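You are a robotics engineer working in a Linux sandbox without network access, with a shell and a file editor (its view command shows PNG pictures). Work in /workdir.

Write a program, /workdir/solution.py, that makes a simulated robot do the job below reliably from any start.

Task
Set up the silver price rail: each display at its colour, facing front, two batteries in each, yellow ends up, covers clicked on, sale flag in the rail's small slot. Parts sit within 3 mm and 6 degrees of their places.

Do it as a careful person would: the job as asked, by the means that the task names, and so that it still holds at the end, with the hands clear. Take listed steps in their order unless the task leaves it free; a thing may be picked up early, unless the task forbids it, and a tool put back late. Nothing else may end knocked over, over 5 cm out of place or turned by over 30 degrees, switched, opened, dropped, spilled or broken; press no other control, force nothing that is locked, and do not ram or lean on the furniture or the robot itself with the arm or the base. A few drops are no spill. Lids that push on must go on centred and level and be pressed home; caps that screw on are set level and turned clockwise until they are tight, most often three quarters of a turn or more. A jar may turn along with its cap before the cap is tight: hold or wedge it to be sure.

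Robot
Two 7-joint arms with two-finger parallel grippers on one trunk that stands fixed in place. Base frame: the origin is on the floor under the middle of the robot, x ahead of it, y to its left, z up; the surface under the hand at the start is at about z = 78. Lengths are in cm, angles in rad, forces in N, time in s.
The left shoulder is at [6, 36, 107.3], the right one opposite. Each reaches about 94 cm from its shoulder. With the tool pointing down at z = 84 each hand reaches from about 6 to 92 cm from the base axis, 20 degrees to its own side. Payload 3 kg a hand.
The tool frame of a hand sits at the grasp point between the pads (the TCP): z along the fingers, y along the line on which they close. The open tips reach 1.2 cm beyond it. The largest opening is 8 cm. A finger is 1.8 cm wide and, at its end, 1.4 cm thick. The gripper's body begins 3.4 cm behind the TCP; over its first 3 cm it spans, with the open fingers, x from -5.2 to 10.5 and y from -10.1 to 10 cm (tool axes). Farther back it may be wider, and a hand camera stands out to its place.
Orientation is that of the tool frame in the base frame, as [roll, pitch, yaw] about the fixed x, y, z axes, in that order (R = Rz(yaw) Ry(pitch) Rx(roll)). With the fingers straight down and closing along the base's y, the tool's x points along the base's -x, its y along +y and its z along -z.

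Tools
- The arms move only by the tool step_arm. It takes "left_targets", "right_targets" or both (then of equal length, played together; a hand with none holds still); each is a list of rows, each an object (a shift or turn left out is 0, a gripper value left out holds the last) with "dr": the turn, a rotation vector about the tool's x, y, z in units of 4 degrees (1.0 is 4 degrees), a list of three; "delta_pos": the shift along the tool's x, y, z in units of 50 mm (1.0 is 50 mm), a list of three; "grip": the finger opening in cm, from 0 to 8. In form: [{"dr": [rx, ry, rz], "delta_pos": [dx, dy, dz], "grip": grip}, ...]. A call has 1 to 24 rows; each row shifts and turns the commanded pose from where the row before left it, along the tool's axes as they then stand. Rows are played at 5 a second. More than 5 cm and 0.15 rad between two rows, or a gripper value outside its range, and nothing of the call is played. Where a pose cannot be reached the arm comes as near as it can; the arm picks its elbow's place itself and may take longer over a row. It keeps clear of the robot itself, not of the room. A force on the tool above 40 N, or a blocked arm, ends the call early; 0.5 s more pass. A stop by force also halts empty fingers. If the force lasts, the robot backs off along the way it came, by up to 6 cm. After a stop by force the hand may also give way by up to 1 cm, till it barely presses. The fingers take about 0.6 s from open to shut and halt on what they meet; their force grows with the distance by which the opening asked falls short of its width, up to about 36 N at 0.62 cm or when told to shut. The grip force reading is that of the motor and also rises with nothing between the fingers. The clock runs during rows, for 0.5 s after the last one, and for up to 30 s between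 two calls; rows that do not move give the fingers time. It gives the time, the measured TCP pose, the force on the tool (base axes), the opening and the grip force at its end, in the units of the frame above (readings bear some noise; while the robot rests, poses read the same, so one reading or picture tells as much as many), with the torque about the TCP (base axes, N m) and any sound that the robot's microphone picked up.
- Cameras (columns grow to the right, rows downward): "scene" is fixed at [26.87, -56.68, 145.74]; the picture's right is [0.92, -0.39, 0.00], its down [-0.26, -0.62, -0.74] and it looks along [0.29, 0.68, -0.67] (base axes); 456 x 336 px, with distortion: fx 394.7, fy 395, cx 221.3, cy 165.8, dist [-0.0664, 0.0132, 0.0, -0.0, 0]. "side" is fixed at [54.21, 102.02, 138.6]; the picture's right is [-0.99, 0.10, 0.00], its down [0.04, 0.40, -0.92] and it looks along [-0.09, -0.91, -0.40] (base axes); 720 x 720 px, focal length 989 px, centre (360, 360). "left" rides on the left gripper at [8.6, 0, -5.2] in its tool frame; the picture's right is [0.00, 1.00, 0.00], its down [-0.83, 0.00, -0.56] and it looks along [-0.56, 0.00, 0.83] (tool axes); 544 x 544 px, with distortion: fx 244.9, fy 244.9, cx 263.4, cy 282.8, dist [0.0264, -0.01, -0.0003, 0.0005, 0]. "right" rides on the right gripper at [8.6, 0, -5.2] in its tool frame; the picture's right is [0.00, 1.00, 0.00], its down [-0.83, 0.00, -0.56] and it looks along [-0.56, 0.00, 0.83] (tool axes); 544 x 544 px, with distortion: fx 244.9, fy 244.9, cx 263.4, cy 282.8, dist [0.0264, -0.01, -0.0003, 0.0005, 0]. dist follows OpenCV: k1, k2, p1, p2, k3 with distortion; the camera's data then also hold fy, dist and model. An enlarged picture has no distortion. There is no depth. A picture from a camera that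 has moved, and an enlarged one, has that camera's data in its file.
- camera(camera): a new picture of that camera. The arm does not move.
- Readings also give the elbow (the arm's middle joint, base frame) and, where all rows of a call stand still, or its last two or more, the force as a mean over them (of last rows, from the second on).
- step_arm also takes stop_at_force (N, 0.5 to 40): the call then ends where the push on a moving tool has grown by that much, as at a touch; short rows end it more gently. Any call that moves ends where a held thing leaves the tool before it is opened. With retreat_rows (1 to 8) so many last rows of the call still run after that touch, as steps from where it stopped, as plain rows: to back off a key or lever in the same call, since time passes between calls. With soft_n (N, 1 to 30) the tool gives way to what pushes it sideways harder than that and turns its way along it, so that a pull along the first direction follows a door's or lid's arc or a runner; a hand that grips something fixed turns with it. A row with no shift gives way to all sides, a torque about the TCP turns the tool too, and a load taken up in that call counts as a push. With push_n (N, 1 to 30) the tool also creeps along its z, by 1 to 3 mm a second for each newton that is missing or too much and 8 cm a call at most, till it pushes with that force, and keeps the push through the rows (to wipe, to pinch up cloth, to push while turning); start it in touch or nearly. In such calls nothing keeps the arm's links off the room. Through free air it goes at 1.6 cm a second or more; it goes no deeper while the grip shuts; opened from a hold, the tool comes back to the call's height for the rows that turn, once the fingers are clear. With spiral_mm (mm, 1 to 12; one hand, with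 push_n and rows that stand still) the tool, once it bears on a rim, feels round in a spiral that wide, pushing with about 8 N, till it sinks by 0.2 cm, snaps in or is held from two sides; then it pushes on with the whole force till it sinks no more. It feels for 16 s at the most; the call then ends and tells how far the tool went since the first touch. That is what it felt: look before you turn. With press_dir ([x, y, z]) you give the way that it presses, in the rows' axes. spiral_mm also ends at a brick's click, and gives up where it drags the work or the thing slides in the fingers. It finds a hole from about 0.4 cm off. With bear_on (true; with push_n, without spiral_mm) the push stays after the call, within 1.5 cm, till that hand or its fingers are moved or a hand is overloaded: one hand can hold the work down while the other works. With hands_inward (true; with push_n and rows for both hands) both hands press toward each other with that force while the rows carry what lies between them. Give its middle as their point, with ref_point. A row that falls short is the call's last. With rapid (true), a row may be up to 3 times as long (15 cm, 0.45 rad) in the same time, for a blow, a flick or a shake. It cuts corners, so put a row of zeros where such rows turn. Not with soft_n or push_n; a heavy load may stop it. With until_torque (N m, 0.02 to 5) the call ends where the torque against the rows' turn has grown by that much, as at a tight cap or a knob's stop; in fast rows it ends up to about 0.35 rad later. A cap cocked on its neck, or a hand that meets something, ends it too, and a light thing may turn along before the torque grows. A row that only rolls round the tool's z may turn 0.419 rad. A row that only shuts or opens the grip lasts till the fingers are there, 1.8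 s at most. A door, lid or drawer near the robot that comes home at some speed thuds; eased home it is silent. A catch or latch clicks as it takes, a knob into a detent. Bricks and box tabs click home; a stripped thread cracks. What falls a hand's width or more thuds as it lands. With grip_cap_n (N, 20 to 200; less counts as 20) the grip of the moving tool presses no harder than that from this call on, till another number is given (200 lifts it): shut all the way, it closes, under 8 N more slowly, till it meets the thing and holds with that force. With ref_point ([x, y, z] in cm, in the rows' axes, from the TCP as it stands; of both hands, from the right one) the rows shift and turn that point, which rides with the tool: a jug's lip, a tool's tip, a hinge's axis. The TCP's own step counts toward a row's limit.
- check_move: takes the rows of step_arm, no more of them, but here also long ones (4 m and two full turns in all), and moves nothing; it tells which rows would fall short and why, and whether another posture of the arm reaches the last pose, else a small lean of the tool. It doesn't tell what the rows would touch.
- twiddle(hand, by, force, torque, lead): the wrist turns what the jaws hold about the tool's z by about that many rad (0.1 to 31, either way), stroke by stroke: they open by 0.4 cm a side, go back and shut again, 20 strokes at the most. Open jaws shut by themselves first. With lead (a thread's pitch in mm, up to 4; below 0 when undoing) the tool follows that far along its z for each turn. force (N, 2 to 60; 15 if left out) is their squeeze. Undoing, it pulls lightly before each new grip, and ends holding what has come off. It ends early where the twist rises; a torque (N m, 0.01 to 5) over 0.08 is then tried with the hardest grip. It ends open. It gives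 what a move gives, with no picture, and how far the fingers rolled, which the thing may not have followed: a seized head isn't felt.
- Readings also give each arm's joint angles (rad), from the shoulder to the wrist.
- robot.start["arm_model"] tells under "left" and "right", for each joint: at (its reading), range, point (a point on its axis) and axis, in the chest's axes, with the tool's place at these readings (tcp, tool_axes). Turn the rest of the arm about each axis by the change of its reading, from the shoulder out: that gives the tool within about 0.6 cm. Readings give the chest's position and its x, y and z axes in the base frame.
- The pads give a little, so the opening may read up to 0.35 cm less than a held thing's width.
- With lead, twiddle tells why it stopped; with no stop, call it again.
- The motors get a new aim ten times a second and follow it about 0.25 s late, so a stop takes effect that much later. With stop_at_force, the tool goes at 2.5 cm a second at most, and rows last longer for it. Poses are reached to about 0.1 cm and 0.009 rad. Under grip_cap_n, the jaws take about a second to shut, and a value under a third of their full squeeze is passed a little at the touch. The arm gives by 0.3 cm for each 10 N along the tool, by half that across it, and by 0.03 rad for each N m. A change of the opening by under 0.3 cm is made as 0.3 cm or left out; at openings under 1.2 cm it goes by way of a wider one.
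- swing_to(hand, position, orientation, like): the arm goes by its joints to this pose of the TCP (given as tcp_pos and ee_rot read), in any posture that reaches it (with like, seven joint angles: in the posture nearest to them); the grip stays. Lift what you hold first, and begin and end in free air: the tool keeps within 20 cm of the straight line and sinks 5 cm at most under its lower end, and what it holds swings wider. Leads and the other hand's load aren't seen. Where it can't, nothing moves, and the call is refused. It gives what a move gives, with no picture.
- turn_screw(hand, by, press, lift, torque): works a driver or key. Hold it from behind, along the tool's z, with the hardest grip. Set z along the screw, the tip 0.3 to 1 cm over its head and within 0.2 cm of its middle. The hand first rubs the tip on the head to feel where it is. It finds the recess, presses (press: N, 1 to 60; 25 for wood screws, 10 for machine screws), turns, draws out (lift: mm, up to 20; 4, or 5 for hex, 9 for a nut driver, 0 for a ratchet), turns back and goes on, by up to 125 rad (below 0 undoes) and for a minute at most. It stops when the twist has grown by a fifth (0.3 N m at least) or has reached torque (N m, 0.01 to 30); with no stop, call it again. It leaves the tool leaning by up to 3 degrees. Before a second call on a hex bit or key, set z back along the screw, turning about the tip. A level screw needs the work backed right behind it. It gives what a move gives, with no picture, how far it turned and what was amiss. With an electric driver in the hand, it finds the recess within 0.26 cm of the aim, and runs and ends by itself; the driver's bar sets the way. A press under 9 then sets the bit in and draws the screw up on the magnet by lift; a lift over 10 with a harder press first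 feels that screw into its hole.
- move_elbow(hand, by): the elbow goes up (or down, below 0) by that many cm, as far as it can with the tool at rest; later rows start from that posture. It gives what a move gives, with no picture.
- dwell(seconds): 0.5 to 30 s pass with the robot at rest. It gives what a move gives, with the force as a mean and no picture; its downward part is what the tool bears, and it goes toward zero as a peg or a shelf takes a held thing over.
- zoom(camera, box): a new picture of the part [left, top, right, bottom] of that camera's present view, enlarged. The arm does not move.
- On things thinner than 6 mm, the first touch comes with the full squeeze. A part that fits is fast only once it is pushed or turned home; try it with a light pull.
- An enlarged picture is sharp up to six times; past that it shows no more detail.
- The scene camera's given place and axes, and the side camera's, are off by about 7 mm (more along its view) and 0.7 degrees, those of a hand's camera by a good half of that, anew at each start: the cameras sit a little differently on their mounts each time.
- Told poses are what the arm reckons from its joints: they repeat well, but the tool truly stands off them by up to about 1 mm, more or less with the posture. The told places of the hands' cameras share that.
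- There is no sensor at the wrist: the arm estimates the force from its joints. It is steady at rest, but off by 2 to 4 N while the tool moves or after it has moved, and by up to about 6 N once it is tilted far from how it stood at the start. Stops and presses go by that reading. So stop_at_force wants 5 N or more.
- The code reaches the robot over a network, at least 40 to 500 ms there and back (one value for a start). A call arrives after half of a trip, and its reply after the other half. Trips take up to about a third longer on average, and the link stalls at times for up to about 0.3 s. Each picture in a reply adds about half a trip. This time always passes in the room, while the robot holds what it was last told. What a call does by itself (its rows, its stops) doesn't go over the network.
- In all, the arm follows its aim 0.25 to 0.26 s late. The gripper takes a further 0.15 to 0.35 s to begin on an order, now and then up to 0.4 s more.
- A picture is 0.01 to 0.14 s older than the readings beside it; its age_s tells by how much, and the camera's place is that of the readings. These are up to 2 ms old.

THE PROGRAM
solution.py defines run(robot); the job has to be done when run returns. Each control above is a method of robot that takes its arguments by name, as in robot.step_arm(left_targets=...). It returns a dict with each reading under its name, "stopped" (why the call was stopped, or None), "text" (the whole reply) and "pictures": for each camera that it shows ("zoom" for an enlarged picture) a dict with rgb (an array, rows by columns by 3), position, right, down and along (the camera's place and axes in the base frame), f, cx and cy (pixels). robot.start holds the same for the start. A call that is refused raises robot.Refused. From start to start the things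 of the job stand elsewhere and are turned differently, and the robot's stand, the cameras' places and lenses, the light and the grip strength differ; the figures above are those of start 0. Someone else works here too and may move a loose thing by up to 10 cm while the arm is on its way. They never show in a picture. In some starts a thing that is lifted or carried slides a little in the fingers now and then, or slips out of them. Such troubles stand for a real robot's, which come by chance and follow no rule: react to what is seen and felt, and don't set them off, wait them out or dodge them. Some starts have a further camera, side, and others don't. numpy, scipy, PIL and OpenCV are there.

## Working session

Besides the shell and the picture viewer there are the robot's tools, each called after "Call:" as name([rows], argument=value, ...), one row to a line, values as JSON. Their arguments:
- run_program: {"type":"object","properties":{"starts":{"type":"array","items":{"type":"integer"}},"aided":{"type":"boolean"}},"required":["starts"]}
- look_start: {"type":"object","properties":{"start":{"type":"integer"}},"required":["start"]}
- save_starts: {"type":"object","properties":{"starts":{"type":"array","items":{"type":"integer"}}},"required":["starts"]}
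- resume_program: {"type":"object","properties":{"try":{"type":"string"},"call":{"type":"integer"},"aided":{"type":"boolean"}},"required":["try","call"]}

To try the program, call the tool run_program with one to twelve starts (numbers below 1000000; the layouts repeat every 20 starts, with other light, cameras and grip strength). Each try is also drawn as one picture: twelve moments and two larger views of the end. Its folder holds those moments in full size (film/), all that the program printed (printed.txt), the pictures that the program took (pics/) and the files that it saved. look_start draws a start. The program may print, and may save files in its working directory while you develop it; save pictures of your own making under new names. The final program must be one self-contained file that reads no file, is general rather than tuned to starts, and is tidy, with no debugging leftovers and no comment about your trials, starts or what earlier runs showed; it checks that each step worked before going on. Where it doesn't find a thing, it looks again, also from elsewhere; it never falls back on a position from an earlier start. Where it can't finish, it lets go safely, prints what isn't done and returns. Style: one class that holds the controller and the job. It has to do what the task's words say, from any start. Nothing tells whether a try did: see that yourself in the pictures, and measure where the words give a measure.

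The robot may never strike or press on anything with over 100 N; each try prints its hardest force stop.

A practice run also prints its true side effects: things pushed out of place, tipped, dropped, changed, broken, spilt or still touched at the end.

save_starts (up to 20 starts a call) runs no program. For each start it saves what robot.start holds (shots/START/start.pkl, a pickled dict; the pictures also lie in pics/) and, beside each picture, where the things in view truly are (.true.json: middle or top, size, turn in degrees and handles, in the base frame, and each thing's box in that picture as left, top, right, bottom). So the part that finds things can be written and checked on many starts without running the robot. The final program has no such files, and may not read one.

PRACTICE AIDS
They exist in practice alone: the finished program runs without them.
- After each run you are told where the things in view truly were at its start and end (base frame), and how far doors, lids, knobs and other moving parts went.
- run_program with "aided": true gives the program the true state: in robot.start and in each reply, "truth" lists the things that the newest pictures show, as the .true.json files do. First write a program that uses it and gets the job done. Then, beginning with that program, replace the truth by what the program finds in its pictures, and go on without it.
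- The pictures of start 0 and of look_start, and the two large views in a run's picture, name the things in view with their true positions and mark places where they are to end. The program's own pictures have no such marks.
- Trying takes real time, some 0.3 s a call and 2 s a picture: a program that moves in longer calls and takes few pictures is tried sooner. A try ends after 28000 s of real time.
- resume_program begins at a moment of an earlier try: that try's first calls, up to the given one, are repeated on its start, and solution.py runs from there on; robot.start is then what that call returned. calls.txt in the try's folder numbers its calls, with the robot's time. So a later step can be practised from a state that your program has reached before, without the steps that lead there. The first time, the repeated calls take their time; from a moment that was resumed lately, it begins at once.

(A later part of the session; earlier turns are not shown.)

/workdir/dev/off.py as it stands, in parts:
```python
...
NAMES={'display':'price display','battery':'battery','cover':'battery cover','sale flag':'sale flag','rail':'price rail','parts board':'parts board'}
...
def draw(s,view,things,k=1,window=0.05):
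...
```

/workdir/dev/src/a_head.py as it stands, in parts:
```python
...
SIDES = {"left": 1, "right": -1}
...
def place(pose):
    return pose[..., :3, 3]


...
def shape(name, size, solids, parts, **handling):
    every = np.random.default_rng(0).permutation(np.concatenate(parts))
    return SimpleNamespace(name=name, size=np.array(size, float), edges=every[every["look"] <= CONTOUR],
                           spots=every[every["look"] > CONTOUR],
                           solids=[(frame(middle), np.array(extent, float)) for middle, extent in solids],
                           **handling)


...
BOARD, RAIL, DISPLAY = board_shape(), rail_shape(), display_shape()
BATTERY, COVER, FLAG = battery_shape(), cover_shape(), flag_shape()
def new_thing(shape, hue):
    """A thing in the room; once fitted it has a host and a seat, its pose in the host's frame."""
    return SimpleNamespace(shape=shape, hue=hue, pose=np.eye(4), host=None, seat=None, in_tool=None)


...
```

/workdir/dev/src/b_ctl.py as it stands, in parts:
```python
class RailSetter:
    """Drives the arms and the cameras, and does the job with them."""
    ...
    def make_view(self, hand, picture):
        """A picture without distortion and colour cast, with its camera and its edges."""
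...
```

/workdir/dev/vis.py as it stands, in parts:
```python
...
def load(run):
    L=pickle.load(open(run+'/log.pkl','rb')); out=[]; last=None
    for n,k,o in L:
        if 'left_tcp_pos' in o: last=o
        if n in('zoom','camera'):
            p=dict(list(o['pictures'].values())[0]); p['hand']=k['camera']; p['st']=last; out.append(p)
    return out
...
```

```bash
cd /workdir; cat dev/src/d_job.py; cat dev/wrap.py; cat dev/off.py
```

```text
    # ---- finding things

    def nearest_hand(self, point):
        return min(SIDES, key=lambda hand: norm(point[:2] - SHOULDERS[hand]) - 10 * (hand == self.hand))

    def rail_views(self):
        """Wide pictures of the table, one after the other, from ever new places."""
        yield from [self.make_view(hand, self.robot.start["pictures"][hand]) for hand in SIDES]
        for x, y in product((60, 45, 72), (5, 25, -18)):
            self.use(self.nearest_hand(np.array([x, y])))
            yield self.look_from(np.array([x, y, TABLE_HEIGHT]), 0, 0, 40)

    def views_around(self, middle):
        """Pairs of pictures of a place, each pair from new sides."""
        for pair in (((0, 0.3), (-0.5, -0.1)), ((-1.4, 0.2), (0.5, 0.1)), ((-2.0, 0.1), (0, -0.3))):
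            yield [self.look_from(middle, yaw * SIDES[self.hand], pitch, 30) for yaw, pitch in pair]

    def survey(self):
        """Finds the rail and the board, calibrates the cameras on them and returns the pictures."""
        for view in self.rail_views():
            self.things = []
            if not self.discover(RAIL, None, [view], np.array([60, 3, TABLE_HEIGHT + 1.4]), (26, 38, 1.2)):
                continue
            middle, views = apply(self.things.pop().pose, (-6, -4, 0)), []
            for hand, side in SIDES.items():
                self.use(hand)
                views += [self.look_from(middle + (x, y * side, 0), yaw * side, pitch, distance)
                          for (x, y), yaw, pitch, distance in SURVEY]
            for shape, hue, depth in ((RAIL, None, 1.5), (BOARD, BLUE, 2.9)):
                any(self.discover(shape, hue, [one], middle - Z * depth, (18, 18, 0.8)) for one in views[::len(SURVEY)])
            if len(self.things) == 2 and self.calibrate(self.things, views):
                self.rail, self.board = self.things
                return views
        raise RuntimeError("the rail and its parts board were not found")

    def mark_hues(self, views):
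        """The hues of the colour marks in front of the rail's pockets."""
        hues = []
        for y in POCKETS:
            points, sightings = apply(self.rail.pose, (-1.85, y, 1.5) + spaced(7, 0.5) * Y), []
            for view in views:
                camera = self.camera(view)
                pixels = self.project(camera, view.lens, points)[0].round().astype(int)
                inside = ((pixels >= 0) & (pixels < view.gap.shape[::-1])).all(1)
                sightings += [view.hsv[0][row, column] for column, row in pixels[inside] if view.hsv[1][row, column] > 0.4]
            angles = np.exp(1j * np.radians(sightings))
            hues.append(sightings[np.argmin(abs(angles[:, None] - angles).sum(1))])
        return hues

    def collect(self, shape, hue, wanted, views):
        """Finds the parts of one kind on and around the board, with more pictures if some are missing."""
        middle = apply(self.board.pose, (0, 0, -0.7))
        found = self.discover(shape, hue, views, middle, (15, 28, 1.0), wanted)
        for y in (-16, 16, 0):
            if len(found) < wanted:
                spot = apply(self.board.pose, (-4, y, -0.7))
                self.use(self.nearest_hand(spot))
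                found += self.discover(shape, hue, next(self.views_around(spot)), spot, (18, 20, 1.0), wanted - len(found))
        return found

    def find_again(self, thing):
        """Searches round the last place of a thing that has been moved or has fallen."""
        middle = np.r_[place(thing.pose)[:2], place(self.board.pose)[2]]
        for views in self.views_around(middle):
            if any(self.confirm(thing, pose, views) for pose in self.candidates(thing, views, middle, (13, 13, 1.8), 6)):
                return True
        return False

    # ---- handling

    def clearance(self, tool, opening, part):
        """How far the hand would be from the table and from every thing but the part."""
        boxes = hand_boxes(tool, opening, body_reach=10.5)
        table = apply(self.board.pose, (0, 0, -1.6))[2]
        gaps = [corners(*box)[:, 2].min() - table for box in boxes]
        return min(gaps + [gap_between(*pair) for pair in product(boxes, self.obstacles(but=part))])

    def headroom(self, tool, part):
        """How far above a pose the hand has to stay to let go of the part freely."""
        return next((lift for lift in np.arange(0, 2.5, 0.1)
                     if self.clearance(raised(tool, lift), part.shape.size[0] + 1, part) > 0.15), np.inf)

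    def strain(self, hand, tool):
        """How awkward a pose is for an arm."""
        distance = norm(place(tool)[:2] - SHOULDERS[hand])
        yaw = tool_angles(tool)[0] * SIDES[hand]
        if distance > REACH:
            return np.inf
        return ((yaw + np.pi / 4) / (np.pi / 2)) ** 4 + 0.3 * abs(yaw) + 0.3 * max(0, distance - 72)

    @staticmethod
    def goal(host, seat):
        """Where a part is to end, upright, with the host as last measured."""
        return levelled(host.pose @ seat)

    def plan(self, part, host, seat):
        """The easiest grasp that is free of collisions both at the part and at its seat, or None."""
        shape, plans = part.shape, []
        for hand, depth, shift, spin, turn in product(SIDES, shape.depths, shape.shifts, shape.spins, shape.turns):
            hold = tool_pose((0, shift, shape.size[2] / 2 - depth), (spin, 0, 0))
            turned = seat @ frame(turn=Z * turn)
            grasp, release = self.grasp_pose(part, hold), self.goal(host, turned) @ hold
            cost = (self.strain(hand, grasp) + self.strain(hand, release) + (hand != self.hand)
                    + 3 * (shape.depths[0] - depth) + abs(shift))
            plans.append(SimpleNamespace(hand=hand, hold=hold, seat=turned, grasp=grasp, release=release, cost=cost))
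        for plan in sorted((plan for plan in plans if plan.cost < 30), key=lambda plan: plan.cost):
            for plan.opening in shape.size[0] + np.array([2.0, 1.0]):
                if (self.clearance(plan.grasp, plan.opening, part) > 0.15
                        and self.headroom(plan.release, part) <= max(0.2, shape.entry - 1.8)):
                    return plan
        return None

    @staticmethod
    def grasp_pose(part, hold):
        """The tool at its place on the part, but pointing straight down even if the part leans."""
        return tool_pose(place(part.pose @ hold), (tool_angles(part.pose @ hold)[0], 0, 0))

    def holding(self):
        """Tells whether the part is still between the fingers."""
        if self.held and self.opening < 0.55 * self.held.shape.size[0]:
            self.held = None
        return self.held is not None

    def box(self, thing):
        return thing.pose, thing.shape.size

    def pick(self, part, plan):
        """Takes the part and draws it out of its place."""
        size = part.shape.size
        self.use(plan.hand)
        self.travel(plan.grasp, grip=plan.opening)
        if not self.locate(part, [self.look(self.box(part))], STANDING):
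            return False
        grasp = self.grasp_pose(part, plan.hold)
        self.move(raised(grasp, self.top(part) + FINGERTIP + 0.6 - place(grasp)[2]))
        if not self.locate(part, [self.look(self.box(part))], STANDING):
            return False
        grasp = self.grasp_pose(part, plan.hold)
        if not self.feel(grasp) and place(self.tool)[2] > place(grasp)[2] + 0.3:
            return False
        self.grip(0)
        if abs(self.opening - size[0]) > min(0.3, size[0] / 2):
            self.grip(plan.opening)
            return False
        self.held, part.host = part, None
        part.in_tool = inv(plan.hold)
        self.feel(raised(self.tool, 2.5), force=15)
        return self.holding()

    def measure_load(self, view):
        return self.locate(self.held, [view], HELD, self.tool[:3, :3])

    def carry(self, host, seat):
        """Brings the held part beside and above its seat and measures both; returns that picture."""
        part = self.held
        for _ in range(3):
            tool = self.goal(host, seat) @ inv(part.in_tool)
            aside = 3.0 * np.sign(tool[:2, 1] @ (SHOULDERS[self.hand] - place(tool)[:2]))
            self.travel(tool @ frame(Y * aside))
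            if not self.holding():
                return None
            view = self.look(self.box(part), self.surroundings(host, seat))
            self.measure_load(view)
            if self.locate(host, [view], (0.3, 0.3, 0.1, 0.01, 0.01, 0.02) if host is self.rail else STANDING):
                return view
            if not self.find_again(self.rail):
                return None
        return None

    def surroundings(self, host, seat):
        """The part of the host that shows where a seat is."""
        if host is self.rail:
            return host.pose @ frame(Y * seat[1, 3] + Z * 1.5), np.array([5.0, 14.0, 0.0])
        return host.pose @ frame(Z * 2), np.array([2.2, 8.4, 2.8])

    def line_up(self, host, seat, first_view, heights):
        """Lowers the held part to just above its seat, correcting by what each picture shows."""
        part, size = self.held, self.held.shape.size
        foot = frame(-Z * size[2] / 2)
        for height in heights:
            self.feel(raised(self.goal(host, seat), part.shape.entry + height) @ inv(part.in_tool))
            if not self.holding():
                return False
            view = self.look(self.box(part), self.surroundings(host, seat))
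            measured = self.measure_load(view)
            self.locate(host, [first_view, view], MEASURED)
            miss = corners(part.pose @ foot, size * (X + Y)) - corners(self.goal(host, seat) @ foot, size * (X + Y))
            if measured and height < 0.5 and abs(miss[:, :2]).max() < 0.06:
                break
        return True

    def insert(self, host, seat):
        """Sets the held part into its seat, as deep as the fingers allow."""
        part, first_view = self.held, self.carry(host, seat)
        if first_view is None:
            return False
        above = raised(self.goal(host, seat), part.shape.entry + 2.0) @ inv(part.in_tool)
        self.travel(above)
        self.move(above)
        for attempt, shift in enumerate(RETRIES):
            aim = seat @ frame((*shift, 0))
            if not self.line_up(host, aim, first_view, (0.4, 0.4, 0.4) if attempt else (1.3, 0.4, 0.4, 0.4)):
                return False
            start, seated = self.tool, self.goal(host, seat)
            short = self.headroom(seated @ inv(part.in_tool), part)
            short = short if 0.2 < short < np.inf else -0.15
            self.feel(raised(start, place(seated)[2] + short - place(part.pose)[2]))
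            if not self.holding():
                return False
            self.measure_load(self.look(self.box(part)))
            if place(part.pose)[2] - place(seated)[2] < max(short, 0) + 0.38:
                return True
            self.move(raised(self.tool, 0.5))
        return False

    def press(self):
        """Presses down, harder step by step, till a click is heard; then eases off."""
        start = self.tool
        for depth in (0.5, *[0.25] * 11):
            pushed = self.move(raised(self.tool, -depth), stride=0.2)
            if self.reply.get("heard") or not pushed or self.reply[self.hand + "_ft_force"][2] > 36:
                break
        clicked = bool(self.reply.get("heard"))
        self.relax(start)
        return clicked

    def relax(self, start):
        self.move(raised(self.tool, self.reply[self.hand + "_ft_force"][2] / 20))

    def let_go(self):
        part, self.held = self.held, None
        self.grip(part.shape.size[0] + 1.0)
        self.rise()

    def put_down(self, pose):
        """Sets the held part down where it came from."""
        tool = pose @ inv(self.held.in_tool)
        self.travel(tool)
        self.feel(tool)
        if self.holding():
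            self.let_go()

    def seated(self, part, host, seat):
        """Looks whether a part sits in its seat."""
        self.set_pose(part, host.pose @ seat)
        view = self.look(self.box(part), self.surroundings(host, seat))
        if not self.locate(part, [view], (0.2, 0.2, 0.4, 0.03, 0.03, 0.03)):
            return False
        miss = offset(host.pose @ seat, part.pose)
        return norm(miss[:2]) < 0.4 and miss[2] < 0.3 and norm(miss[3:5]) < 0.1

    def fit(self, part, host, seat):
        """Moves a part to its seat in a host; tells whether it is home."""
        for _ in range(6):
            plan, origin = self.plan(part, host, seat), part.pose
            if plan is None:
                return False
            if self.pick(part, plan) and self.insert(host, plan.seat):
                clicked = part.shape is not COVER or self.press()
                self.let_go()
                if self.seated(part, host, plan.seat) and clicked:
                    part.host, part.seat = host, plan.seat
                    return True
            if self.holding():
                self.put_down(origin)
            self.grip(plan.opening)
            self.rise()
            if not self.find_again(part):
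                return False
        return False

    # ---- the job

    def work(self):
        views = self.survey()
        hues = self.mark_hues(views)
        views = [views[index] for index in (0, 5, 1, 6)]
        displays = [self.collect(DISPLAY, hue, 1, views) for hue in hues]
        flags = self.collect(FLAG, RED, 1, views)
        batteries = self.collect(BATTERY, YELLOW, 6, views)
        covers = self.collect(COVER, None, 3, views)
        for battery in batteries:
            battery.pose = frame(place(battery.pose), Z * heading(self.rail.pose))

        jobs = [(found[0], self.rail, frame((0, y, 3.5))) for found, y in zip(displays, POCKETS) if found]
        while jobs:
            plans = [self.plan(*job) for job in jobs]
            job = jobs.pop(int(np.argmin([plan.hold[2, 3] if plan else np.inf for plan in plans])))
            self.fit(*job)

        displays = [found[0] for found in displays if found and found[0].host]
        batteries.sort(key=lambda battery: apply(inv(self.rail.pose), place(battery.pose)) @ (-0.1, 1, 0))
        for battery, (display, y) in zip(batteries, product(displays, BORES)):
            self.fit(battery, display, frame((0, y, 2.2)))
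        covers.sort(key=lambda cover: apply(inv(self.rail.pose), place(cover.pose))[1])
        for cover, display in zip(covers, displays):
            self.fit(cover, display, frame((0, 0, 3.8)))
        for flag in flags:
            self.fit(flag, self.rail, frame((0, SLOT, 4.9)))
        print("not done:", [thing.shape.name for thing in self.things[2:] if not thing.host])


def run(robot):
    RailSetter(robot).work()


import pickle, time, traceback
NAMES={'display':'price display','battery':'battery','cover':'battery cover','sale flag':'sale flag','rail':'price rail','parts board':'parts board'}
class Spy:
    def __init__(s,r): s.r=r; s.start=r.start; s.Refused=r.Refused; s.truth=r.start.get('truth',[]); s.n=0; s.t=0
    def __getattr__(s,name):
        def f(**k):
            o=getattr(s.r,name)(**k); s.n+=1; s.truth=o.get('truth',s.truth); s.t=o.get('t',s.t)
            if name=='step_arm':
                h='left' if 'left_targets' in k else 'right'
                note([l for l in o['text'].split('\n') if 'reach' in l or 'short' in l] or '','  step',s.n,h[0],len(k[h+'_targets']),o[h+'_tcp_pos'],'F',o[h+'_ft_force'],'w',o[h+'_width'],(o['stopped'] or '')[:70],o.get('heard',''))
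            return o
        return f
LOG=open('log.txt','w')
def note(*a): print(*a,file=LOG,flush=True)
np.set_printoptions(precision=2,suppress=True,linewidth=250)
class Dev(RailSetter):
    def __init__(s,r):
        super().__init__(r); s.V=[]; s.M=[]; s.ev=[]
    def snap(s,t): return (id(t),t.shape.name,t.hue,t.pose.copy())
    def make_view(s,hand,picture):
        v=super().make_view(hand,picture); v.n=len(s.V); v.call=s.robot.n
        s.V.append(dict(call=s.robot.n,hand=hand,pic={k:x for k,x in picture.items() if k!='rgb'},screens=v.screens,load=id(v.load) if v.load else None,load_boxes=v.load_boxes,tool=s.tools[hand],truth=s.robot.truth,width=s.reply[hand+'_width']))
        return v
    def err(s,th,pose):
        T=[t for t in s.robot.truth if t['name']==NAMES[th.shape.name]]
        if not T or pose is None: return None
        t=min(T,key=lambda t:norm(place(pose)-t['centre']))
        return np.r_[place(pose)-t['centre'],(np.degrees(heading(pose))-t['yaw'])%180-90 if th.shape is not BATTERY else 0,np.degrees(np.arccos(min(1,pose[2,2]))),t['tilt']]
    def measure(s,thing,views,spread,axes=AXES):
        rec=dict(thing=s.snap(thing),things=[s.snap(t) for t in s.things],views=[v.n for v in views],spread=spread,axes=axes,errors=dict(s.camera_errors),held=thing is s.held,call=s.robot.n,truth=s.robot.truth)
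        p=super().measure(thing,views,spread,axes); rec.update(pose=p,rating=s.rating); s.M.append(rec)
        note('   M%d'%(len(s.M)-1),thing.shape.name,'HELD' if thing is s.held else '',[v.call for v in views],'r %.2f'%s.rating,'FAIL' if p is None else f'moved {offset(thing.pose,p,axes)*np.repeat((1,57.3),3)} err {s.err(thing,p)}', place(inv(s.tool)@p) if thing is s.held and p is not None else '')
        if p is None and s.rail: s.ev.append(f'nofit {thing.shape.name} M{len(s.M)-1} {s.rating:.2f}')
        return p
    def calibrate(s,l,v):
        r=super().calibrate(l,v); note('CAL',r,[offset(np.eye(4),s.camera_errors[h])*np.repeat((1,100),3) for h in SIDES],[s.err(t,t.pose) for t in l]); return r
    def line_up(s,*a):
        s.tries+=1; return super().line_up(*a)
    def find_again(s,t):
        n=s.robot.n; r=super().find_again(t); s.ev.append(f'refind {t.shape.name}@{n} {r}'); return r
    def fit(s,part,host,seat):
        note('FIT',part.shape.name,place(part.pose),'call',s.robot.n); s.tries=0; s.ev=[]
        r=super().fit(part,host,seat); note('FIT END',r,s.tries)
        print(part.shape.name[0]+s.hand[0].upper()+str(s.tries)+('' if r else ' FAILED'),*s.ev,end='; '); return r
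def run(robot):
    s=Dev(Spy(robot)); t=time.time()
    try: s.work()
    finally:
        print('real %.0f cpu %.0f pics %d'%(time.time()-t,time.process_time(),len(s.V)))
        pickle.dump((s.V,s.M,s.whites),open('log.pkl','wb'))
import sys,pickle,time,numpy as np,cv2
from types import SimpleNamespace
src=''.join(open('/workdir/dev/src/'+f).read() for f in ('a_head.py','b_ctl.py','c_vis.py','d_job.py') if __import__('os').path.exists('/workdir/dev/src/'+f))
open('/tmp/sol.py','w').write(src); sys.path.insert(0,'/tmp')
from sol import *
np.set_printoptions(precision=2,suppress=True,linewidth=200)
NAMES={'display':'price display','battery':'battery','cover':'battery cover','sale flag':'sale flag','rail':'price rail','parts board':'parts board'}
def err(th,truth):
    T=[t for t in truth if t['name']==NAMES[th.shape.name]]
    if not T: return None
    t=min(T,key=lambda t:norm(place(th.pose)-t['centre']))
    return np.r_[place(th.pose)-t['centre'],(np.degrees(heading(th.pose))-t['yaw']-90+90)%180-90,np.degrees(np.arccos(min(1,th.pose[2,2])))]
def draw(s,view,things,k=1,window=0.05):
    im=np.clip(view.image*170,0,255).astype(np.uint8)[...,::-1]; im=cv2.resize(im,None,fx=k,fy=k,interpolation=cv2.INTER_CUBIC)
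    for th in things:
        m=s.match(th,th.pose,view,window)
        if not m: continue
        px,_=s.project(s.camera(view),view.lens,apply(th.pose,m.points))
        for a,b in zip(px,m.pixels):
            cv2.circle(im,tuple(((b+.5)*k*16-8).astype(int).tolist()),12,(0,0,255),-1,cv2.LINE_AA,4)
            cv2.circle(im,tuple(((a+.5)*k*16-8).astype(int).tolist()),12,(0,255,0),-1,cv2.LINE_AA,4)
    return im
```

```bash
cd /workdir; ls runs/018_start0 | head; grep -n "FIT sale" runs/018_start0/log.txt; awk '/FIT sale/{f=1} f' runs/018_start0/log.txt | head -70 | cut -c1-260; ls runs/018_start0/pics | grep png | sed -n 95,125p | tr '\n' ' '
```

```text
calls.txt
film
film.png
log.pkl
log.txt
pics
printed.txt
solution.py
390:FIT sale flag [ 61.78 -23.48  83.52] call 300
FIT sale flag [ 61.78 -23.48  83.52] call 300
   step 301 l 3 [62.53, 13.34, 102.04] F [-0.1, 1.4, 0.1] w 3.2  
   step 302 l 13 [35.91, 45.95, 109.93] F [-1.2, 1.3, 0.2] w 3.2  
   step 303 r 13 [61.58, -23.85, 91.49] F [0.0, -0.1, -1.2] w 2.45  
   M160 sale flag  [304] r 0.69 moved [-0.14  0.15  0.   -0.23 -0.27  3.28] err [ 0.04  0.17 -0.08  4.83  2.23  4.  ] 
   step 305 r 1 [61.49, -23.39, 90.69] F [0.9, 0.9, 0.0] w 2.45  
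   M161 sale flag  [306] r 0.64 moved [-0.02  0.03 -0.15  0.07 -1.98 -4.64] err [ 0.02  0.21 -0.23  0.2   4.2   4.  ] 
   step 307 r 9 [61.38, -23.45, 86.53] F [0.2, 1.6, 1.7] w 2.45  
   step 308 r 1 [61.59, -23.49, 86.58] F [3.6, 2.0, 1.9] w 0.4  
   step 309 r 6 [61.48, -23.42, 89.04] F [0.0, 0.9, -0.5] w 0.4  
   step 310 r 3 [61.42, -23.46, 99.07] F [0.9, 0.4, 0.4] w 0.4  
   step 311 r 3 [59.65, -13.95, 99.08] F [-0.4, -0.9, -0.1] w 0.4  
   M162 sale flag HELD [312] r 0.76 moved [ 0.26 -0.02  0.16  0.37  2.09 -0.25] err [ 0.09 -0.12 -0.29  0.43  1.82  0.  ] [ 0.26 -0.02  3.36]
   M163 rail  [312] r 0.70 moved [-0.01  0.16 -0.05  0.45 -1.44 -0.18] err [-0.03  0.11 -0.2  -0.15  1.    0.  ] 
   step 313 r 1 [62.55, -13.94, 99.36] F [-0.2, 0.6, 1.1] w 0.4  
   step 314 r 2 [62.49, -13.74, 92.98] F [-0.9, -0.2, 2.0] w 0.4  
   step 315 r 2 [62.49, -13.79, 92.15] F [0.8, 0.2, 3.0] w 0.4  
   M164 sale flag HELD [316] r 0.68 moved [ 0.04  0.02  0.13 -0.14  1.43  0.34] err [ 0.02 -0.14 -0.44  0.11  1.48  2.  ] [0.3  0.01 3.48]
   M165 rail  [312, 316] r 0.71 moved [ 0.    0.06 -0.01  0.33 -0.46  0.14] err [-0.03  0.17 -0.2  -0.01  0.77  0.  ] 
   step 317 r 2 [62.49, -13.92, 91.33] F [-0.9, -0.3, 2.0] w 0.4  
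   M166 sale flag HELD [318] r 0.73 moved [-0.14  0.05  0.33 -0.69  1.21  0.4 ] err [ 0.03  0.03 -0.77 -0.34  1.64  4.  ] [0.16 0.05 3.82]
   M167 rail  [312, 318] r 0.70 moved [-0.   -0.01  0.02 -0.01 -0.1  -0.02] err [-0.03  0.16 -0.18 -0.03  0.7   0.  ] 
   step 319 r 1 [62.5, -14.08, 91.66] F [-1.1, -0.3, 1.1] w 0.4  
   M168 sale flag HELD [320] r 0.79 moved [-0.04  0.01  0.42 -0.01  1.42 -0.03] err [ 0.02  0.13 -1.17 -0.83  1.46  5.  ] [0.11 0.06 4.23]
   M169 rail  [312, 320] r 0.71 moved [-0.   -0.01  0.02 -0.    0.01 -0.03] err [-0.04  0.16 -0.17 -0.05  0.7   0.  ] 
   step 321 r 5 [62.51, -14.14, 90.82] F [-0.6, -0.1, 1.1] w 0.4 stopped in row 4 (right hand): the force on the tool changed by as muc 
   M170 sale flag HELD [322] r 0.75 moved [ 0.05  0.    0.28 -0.07  0.17  0.11] err [ 0.02  0.13 -1.41 -0.97  1.7   5.  ] [0.17 0.06 4.51]
   step 323 r 1 [62.44, -14.08, 91.33] F [0.3, 0.7, -0.5] w 0.4  
   step 324 r 3 [62.54, -14.23, 92.31] F [-0.9, 1.9, -1.2] w 0.4  
   M171 sale flag HELD [325] r 0.72 moved [-0.06 -0.02  0.14  0.31 -0.56 -0.17] err [-0.03  0.17 -1.6  -0.84  0.94  7.  ] [0.11 0.05 4.65]
   M172 rail  [312, 325] r 0.71 moved [-0.   -0.    0.    0.01 -0.   -0.02] err [-0.04  0.16 -0.17 -0.07  0.7   0.  ] 
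   step 326 r 1 [62.52, -14.34, 92.54] F [-1.8, 2.7, -1.3] w 0.4  
   M173 sale flag HELD [327] r 0.80 moved [ 0.04  0.01  0.26 -0.14  0.25 -0.02] err [ 0.03  0.17 -1.86 -0.3   0.42  6.  ] [0.15 0.05 4.91]
   M174 rail  [312, 327] r 0.71 moved [ 0.01  0.02 -0.01  0.14 -0.13  0.07] err [-0.03  0.17 -0.18 -0.    0.76  0.  ] 
   step 328 r 1 [62.48, -14.3, 92.76] F [-2.3, 3.0, -1.1] w 0.4  
   M175 sale flag HELD [329] r 0.77 moved [-0.01 -0.03  0.62  0.52  0.35 -0.22] err [ 0.07  0.27 -2.44 -0.63  0.25  6.  ] [0.14 0.03 5.52]
   M176 rail  [312, 329] r 0.72 moved [ 0.01 -0.    0.   -0.08 -0.16 -0.02] err [-0.02  0.17 -0.18 -0.02  0.64  0.  ] 
   step 330 r 4 [62.43, -14.31, 90.78] F [0.4, 3.0, 2.7] w 0.4  
   M177 sale flag HELD [331] r 0.80 moved [ 0.1  -0.03 -0.05 -0.02 -0.07 -0.14] err [ 0.09  0.2  -2.39 -0.48  0.24  6.  ] [0.23 0.   5.47]
   step 332 r 1 [62.42, -14.34, 90.77] F [0.5, 3.1, 2.6] w 1.4  
   step 333 r 1 [62.43, -14.39, 93.17] F [-0.2, 2.2, 0.2] w 1.4  
   M178 sale flag  [334] r 0.31 FAIL 
   step 335 r 1 [62.43, -14.38, 93.17] F [-0.4, 3.0, -0.2] w 2.4  
   step 336 r 13 [66.21, -13.91, 101.83] F [1.6, 1.0, 0.2] w 2.4  
   step 338 r 5 [57.97, -16.53, 101.58] F [1.4, 1.1, 1.0] w 2.4  
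   M179 sale flag  [337, 339] r 0.33 FAIL 
   M180 sale flag  [337, 339] r 0.29 FAIL 
   M181 sale flag  [337, 339] r 0.30 FAIL 
   M182 sale flag  [337, 339] r 0.32 FAIL 
   M183 sale flag  [337, 339] r 0.31 FAIL 
   M184 sale flag  [337, 339] r 0.25 FAIL 
   step 340 r 8 [62.79, -12.38, 102.07] F [-0.5, -0.3, 1.2] w 2.4  
   step 342 r 15 [61.72, -13.71, 102.15] F [0.7, 1.7, 0.8] w 2.4  
   M185 sale flag  [341, 343] r 0.47 FAIL 
   M186 sale flag  [341, 343] r 0.50 FAIL 
   M187 sale flag  [341, 343] r 0.48 FAIL 
   M188 sale flag  [341, 343] r 0.53 moved [-0.05 -0.04  0.2  -0.31 -1.15  0.98] err [ -0.13  -1.25   2.59  -1.57   1.35 102.  ] 
   step 344 r 16 [62.39, -19.71, 93.55] F [0.4, 1.9, 0.6] w 2.4  
   M189 sale flag  [345] r 0.62 moved [ 0.06 -0.6  -0.04  1.06  0.66  0.54] err [ -0.07  -1.84   2.55  -1.03   0.96 102.  ] 
   step 346 r 1 [62.36, -20.44, 92.85] F [1.3, 2.0, -0.1] w 2.4  
   M190 sale flag  [347] r 0.62 moved [ 0.   -0.16  0.03 -0.33  0.45 -0.25] err [ -0.07  -2.     2.58  -1.29   0.44 102.  ] 
   step 348 r 8 [62.35, -20.64, 88.83] F [-0.8, 1.1, 2.7] w 2.4  
   step 349 r 1 [62.33, -20.67, 88.85] F [-0.6, 1.4, 2.0] w 0.0  
   step 350 r 1 [62.33, -20.67, 88.85] F [-0.7, 1.5, 2.1] w 2.4  
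   step 351 r 1 [62.33, -20.67, 88.85] F [-0.5, 1.6, 2.1] w 2.4  
   step 352 r 2 [62.34, -20.65, 93.45] F [0.1, 1.5, 0.7] w 2.4  
   step 353 r 13 [66.26, -20.52, 101.84] F [-1.9, -0.1, 0.4] w 2.4  
   step 355 r 5 [57.84, -23.16, 101.56] F [1.4, 2.4, 2.0] w 2.4  
   M191 sale flag  [354, 356] r 0.35 FAIL 
   M192 sale flag  [354, 356] r 0.32 FAIL 
315_zoom.png 321_zoom.png 326_zoom.png 328_zoom.png 330_zoom.png 338_zoom.png 343_zoom.png 345_zoom.png 351_zoom.png 355_zoom.png 357_zoom.png 359_zoom.png 362_zoom.png 365_zoom.png 367_zoom.png 369_zoom.png 371_zoom.png 374_zoom.png 377_right.png 379_right.png 382_right.png 384_right.png 386_zoom.png 388_zoom.png 395_right.png 398_right.png 400_right.png 402_right.png 404_zoom.png 406_zoom.png 413_zoom.png 
```

```bash
cd /workdir; cat > dev/rep.py <<'EOF'
"""offline replay of a run's measurements: R=Run('018_start0'); s,thing,views,rec=R.case(162)"""
import glob,os
from off import *
from PIL import Image
SH={x.name:x for x in (BOARD,RAIL,DISPLAY,BATTERY,COVER,FLAG)}
class Run:
    def __init__(s,name):
        d='/workdir/runs/'+name; s.V,s.M,s.whites=pickle.load(open(d+'/log.pkl','rb'))[:3]
        f=sorted(glob.glob(d+'/pics/*.png'),key=lambda p:int(os.path.basename(p).split('_')[0]))
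        f=[p for p in f if not os.path.basename(p).startswith('000')]
        s.files=[d+'/pics/000_left.png',d+'/pics/000_right.png']
        nstart=sum(v['call']==0 for v in s.V); s.files=s.files[:nstart]+f
        assert len(s.files)==len(s.V),(len(s.files),len(s.V))
        s.cache={}
    def ctl(s):
        c=RailSetter.__new__(RailSetter); c.random=np.random.default_rng(0); c.whites=dict(s.whites); c.lenses={}; c.held=None; c.hand=None
        c.mounts={h:[] for h in SIDES}; c.tools={}; c.things=[]; c.rail=None
        return c
    def view(s,n):
        if n not in s.cache:
            v=s.V[n]; c=s.ctl(); h=v['hand']
            c.reply={h+'_width':v['width']}; c.reading=lambda hand:v['tool']
            w=c.make_view(h,dict(v['pic'],rgb=np.array(Image.open(s.files[n]).convert('RGB'))))
            w.n=n; w.tool=v['tool']; w.truth=v['truth']; w.call=v['call']
            if len(s.cache)>14: s.cache.pop(next(iter(s.cache)))
            s.cache[n]=w
        return s.cache[n]
    def case(s,k):
        r=s.M[k]; c=s.ctl(); c.camera_errors=r['errors']; by={}
        def mk(sn):
            if sn[0] not in by:
                t=new_thing(SH[sn[1]],sn[2]); t.pose=sn[3]; by[sn[0]]=t
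            return by[sn[0]]
        c.things=[mk(x) for x in r['things']]; th=mk(r['thing']); vs=[]
        for n in r['views']:
            w=s.view(n); v=s.V[n]; w.load=by.get(v['load']); w.load_boxes=v['load_boxes']; vs.append(w)
        return c,th,vs,r
def true_pose(th,truth):
    T=[t for t in truth if t['name']==NAMES[th.shape.name]]
    return min(T,key=lambda t:norm(place(th.pose)-t['centre'])) if T else None
EOF
cd dev; cat > t2.py <<'EOF'
from rep import *
from mont import mont
R=Run('018_start0'); ims=[]
for k in (161,162,164,166,168,175):
    c,th,vs,r=R.case(k); th.pose=r['pose']; ims.append(draw(c,vs[-1],[th,c.things[0]],k=1)); print(k,R.files[vs[-1].n],vs[-1].image.shape,true_pose(th,r['truth']))
cv2.imwrite('/tmp/a.png',np.vstack([np.hstack([cv2.resize(i,(600,600)) for i in ims[j:j+3]]) for j in (0,3)]))
EOF
python3 t2.py; cat mont.py
```

```text
161 /workdir/runs/018_start0/pics/345_zoom.png (544, 544, 3) {'name': 'sale flag', 'centre': [61.6, -23.5, 83.6], 'size': [5.2, 0.4, 10.8], 'yaw': -90.0, 'tilt': 4, 'foot_top_z': [78.2, 89.0]}
162 /workdir/runs/018_start0/pics/351_zoom.png (544, 544, 3) {'name': 'sale flag', 'centre': [59.6, -14.0, 96.0], 'size': [5.2, 0.4, 10.8], 'yaw': -90.0, 'tilt': 0, 'foot_top_z': [90.6, 101.4]}
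164 /workdir/runs/018_start0/pics/355_zoom.png (544, 544, 3) {'name': 'sale flag', 'centre': [62.5, -13.7, 89.1], 'size': [5.2, 0.4, 10.8], 'yaw': -91.0, 'tilt': 2, 'foot_top_z': [83.6, 94.6]}
166 /workdir/runs/018_start0/pics/357_zoom.png (544, 544, 3) {'name': 'sale flag', 'centre': [62.4, -13.8, 88.3], 'size': [5.2, 0.4, 10.8], 'yaw': -90.0, 'tilt': 4, 'foot_top_z': [82.7, 93.8]}
168 /workdir/runs/018_start0/pics/359_zoom.png (544, 544, 3) {'name': 'sale flag', 'centre': [62.5, -13.9, 88.6], 'size': [5.2, 0.4, 10.8], 'yaw': -89.0, 'tilt': 5, 'foot_top_z': [83.0, 94.2]}
175 /workdir/runs/018_start0/pics/369_zoom.png (544, 544, 3) {'name': 'sale flag', 'centre': [62.4, -14.1, 89.7], 'size': [5.2, 0.4, 10.8], 'yaw': -89.0, 'tilt': 6, 'foot_top_z': [84.0, 95.3]}
import cv2,glob,numpy as np,sys
def mont(ims,out,n=4,sz=None):
    ims=[cv2.resize(i,(sz,int(sz*i.shape[0]/i.shape[1])),interpolation=cv2.INTER_AREA) if sz else i for i in ims]
    H=max(i.shape[0] for i in ims);W=max(i.shape[1] for i in ims)
    ims=[cv2.copyMakeBorder(i,0,H-i.shape[0],0,W-i.shape[1],0) for i in ims]
    while len(ims)%n: ims.append(ims[0]*0)
    cv2.imwrite(out,np.vstack([np.hstack(ims[i:i+n]) for i in range(0,len(ims),n)]))
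if __name__=='__main__':
    n=int(sys.argv[1]); sz=int(sys.argv[2]); ims=[]
    for f in sys.argv[3:]:
        i=cv2.imread(f); cv2.putText(i,f.split('/')[-1][:-4],(5,20),0,0.7,(0,255,255),2); ims.append(i)
    mont(ims,'/tmp/a.png',n,sz)
```

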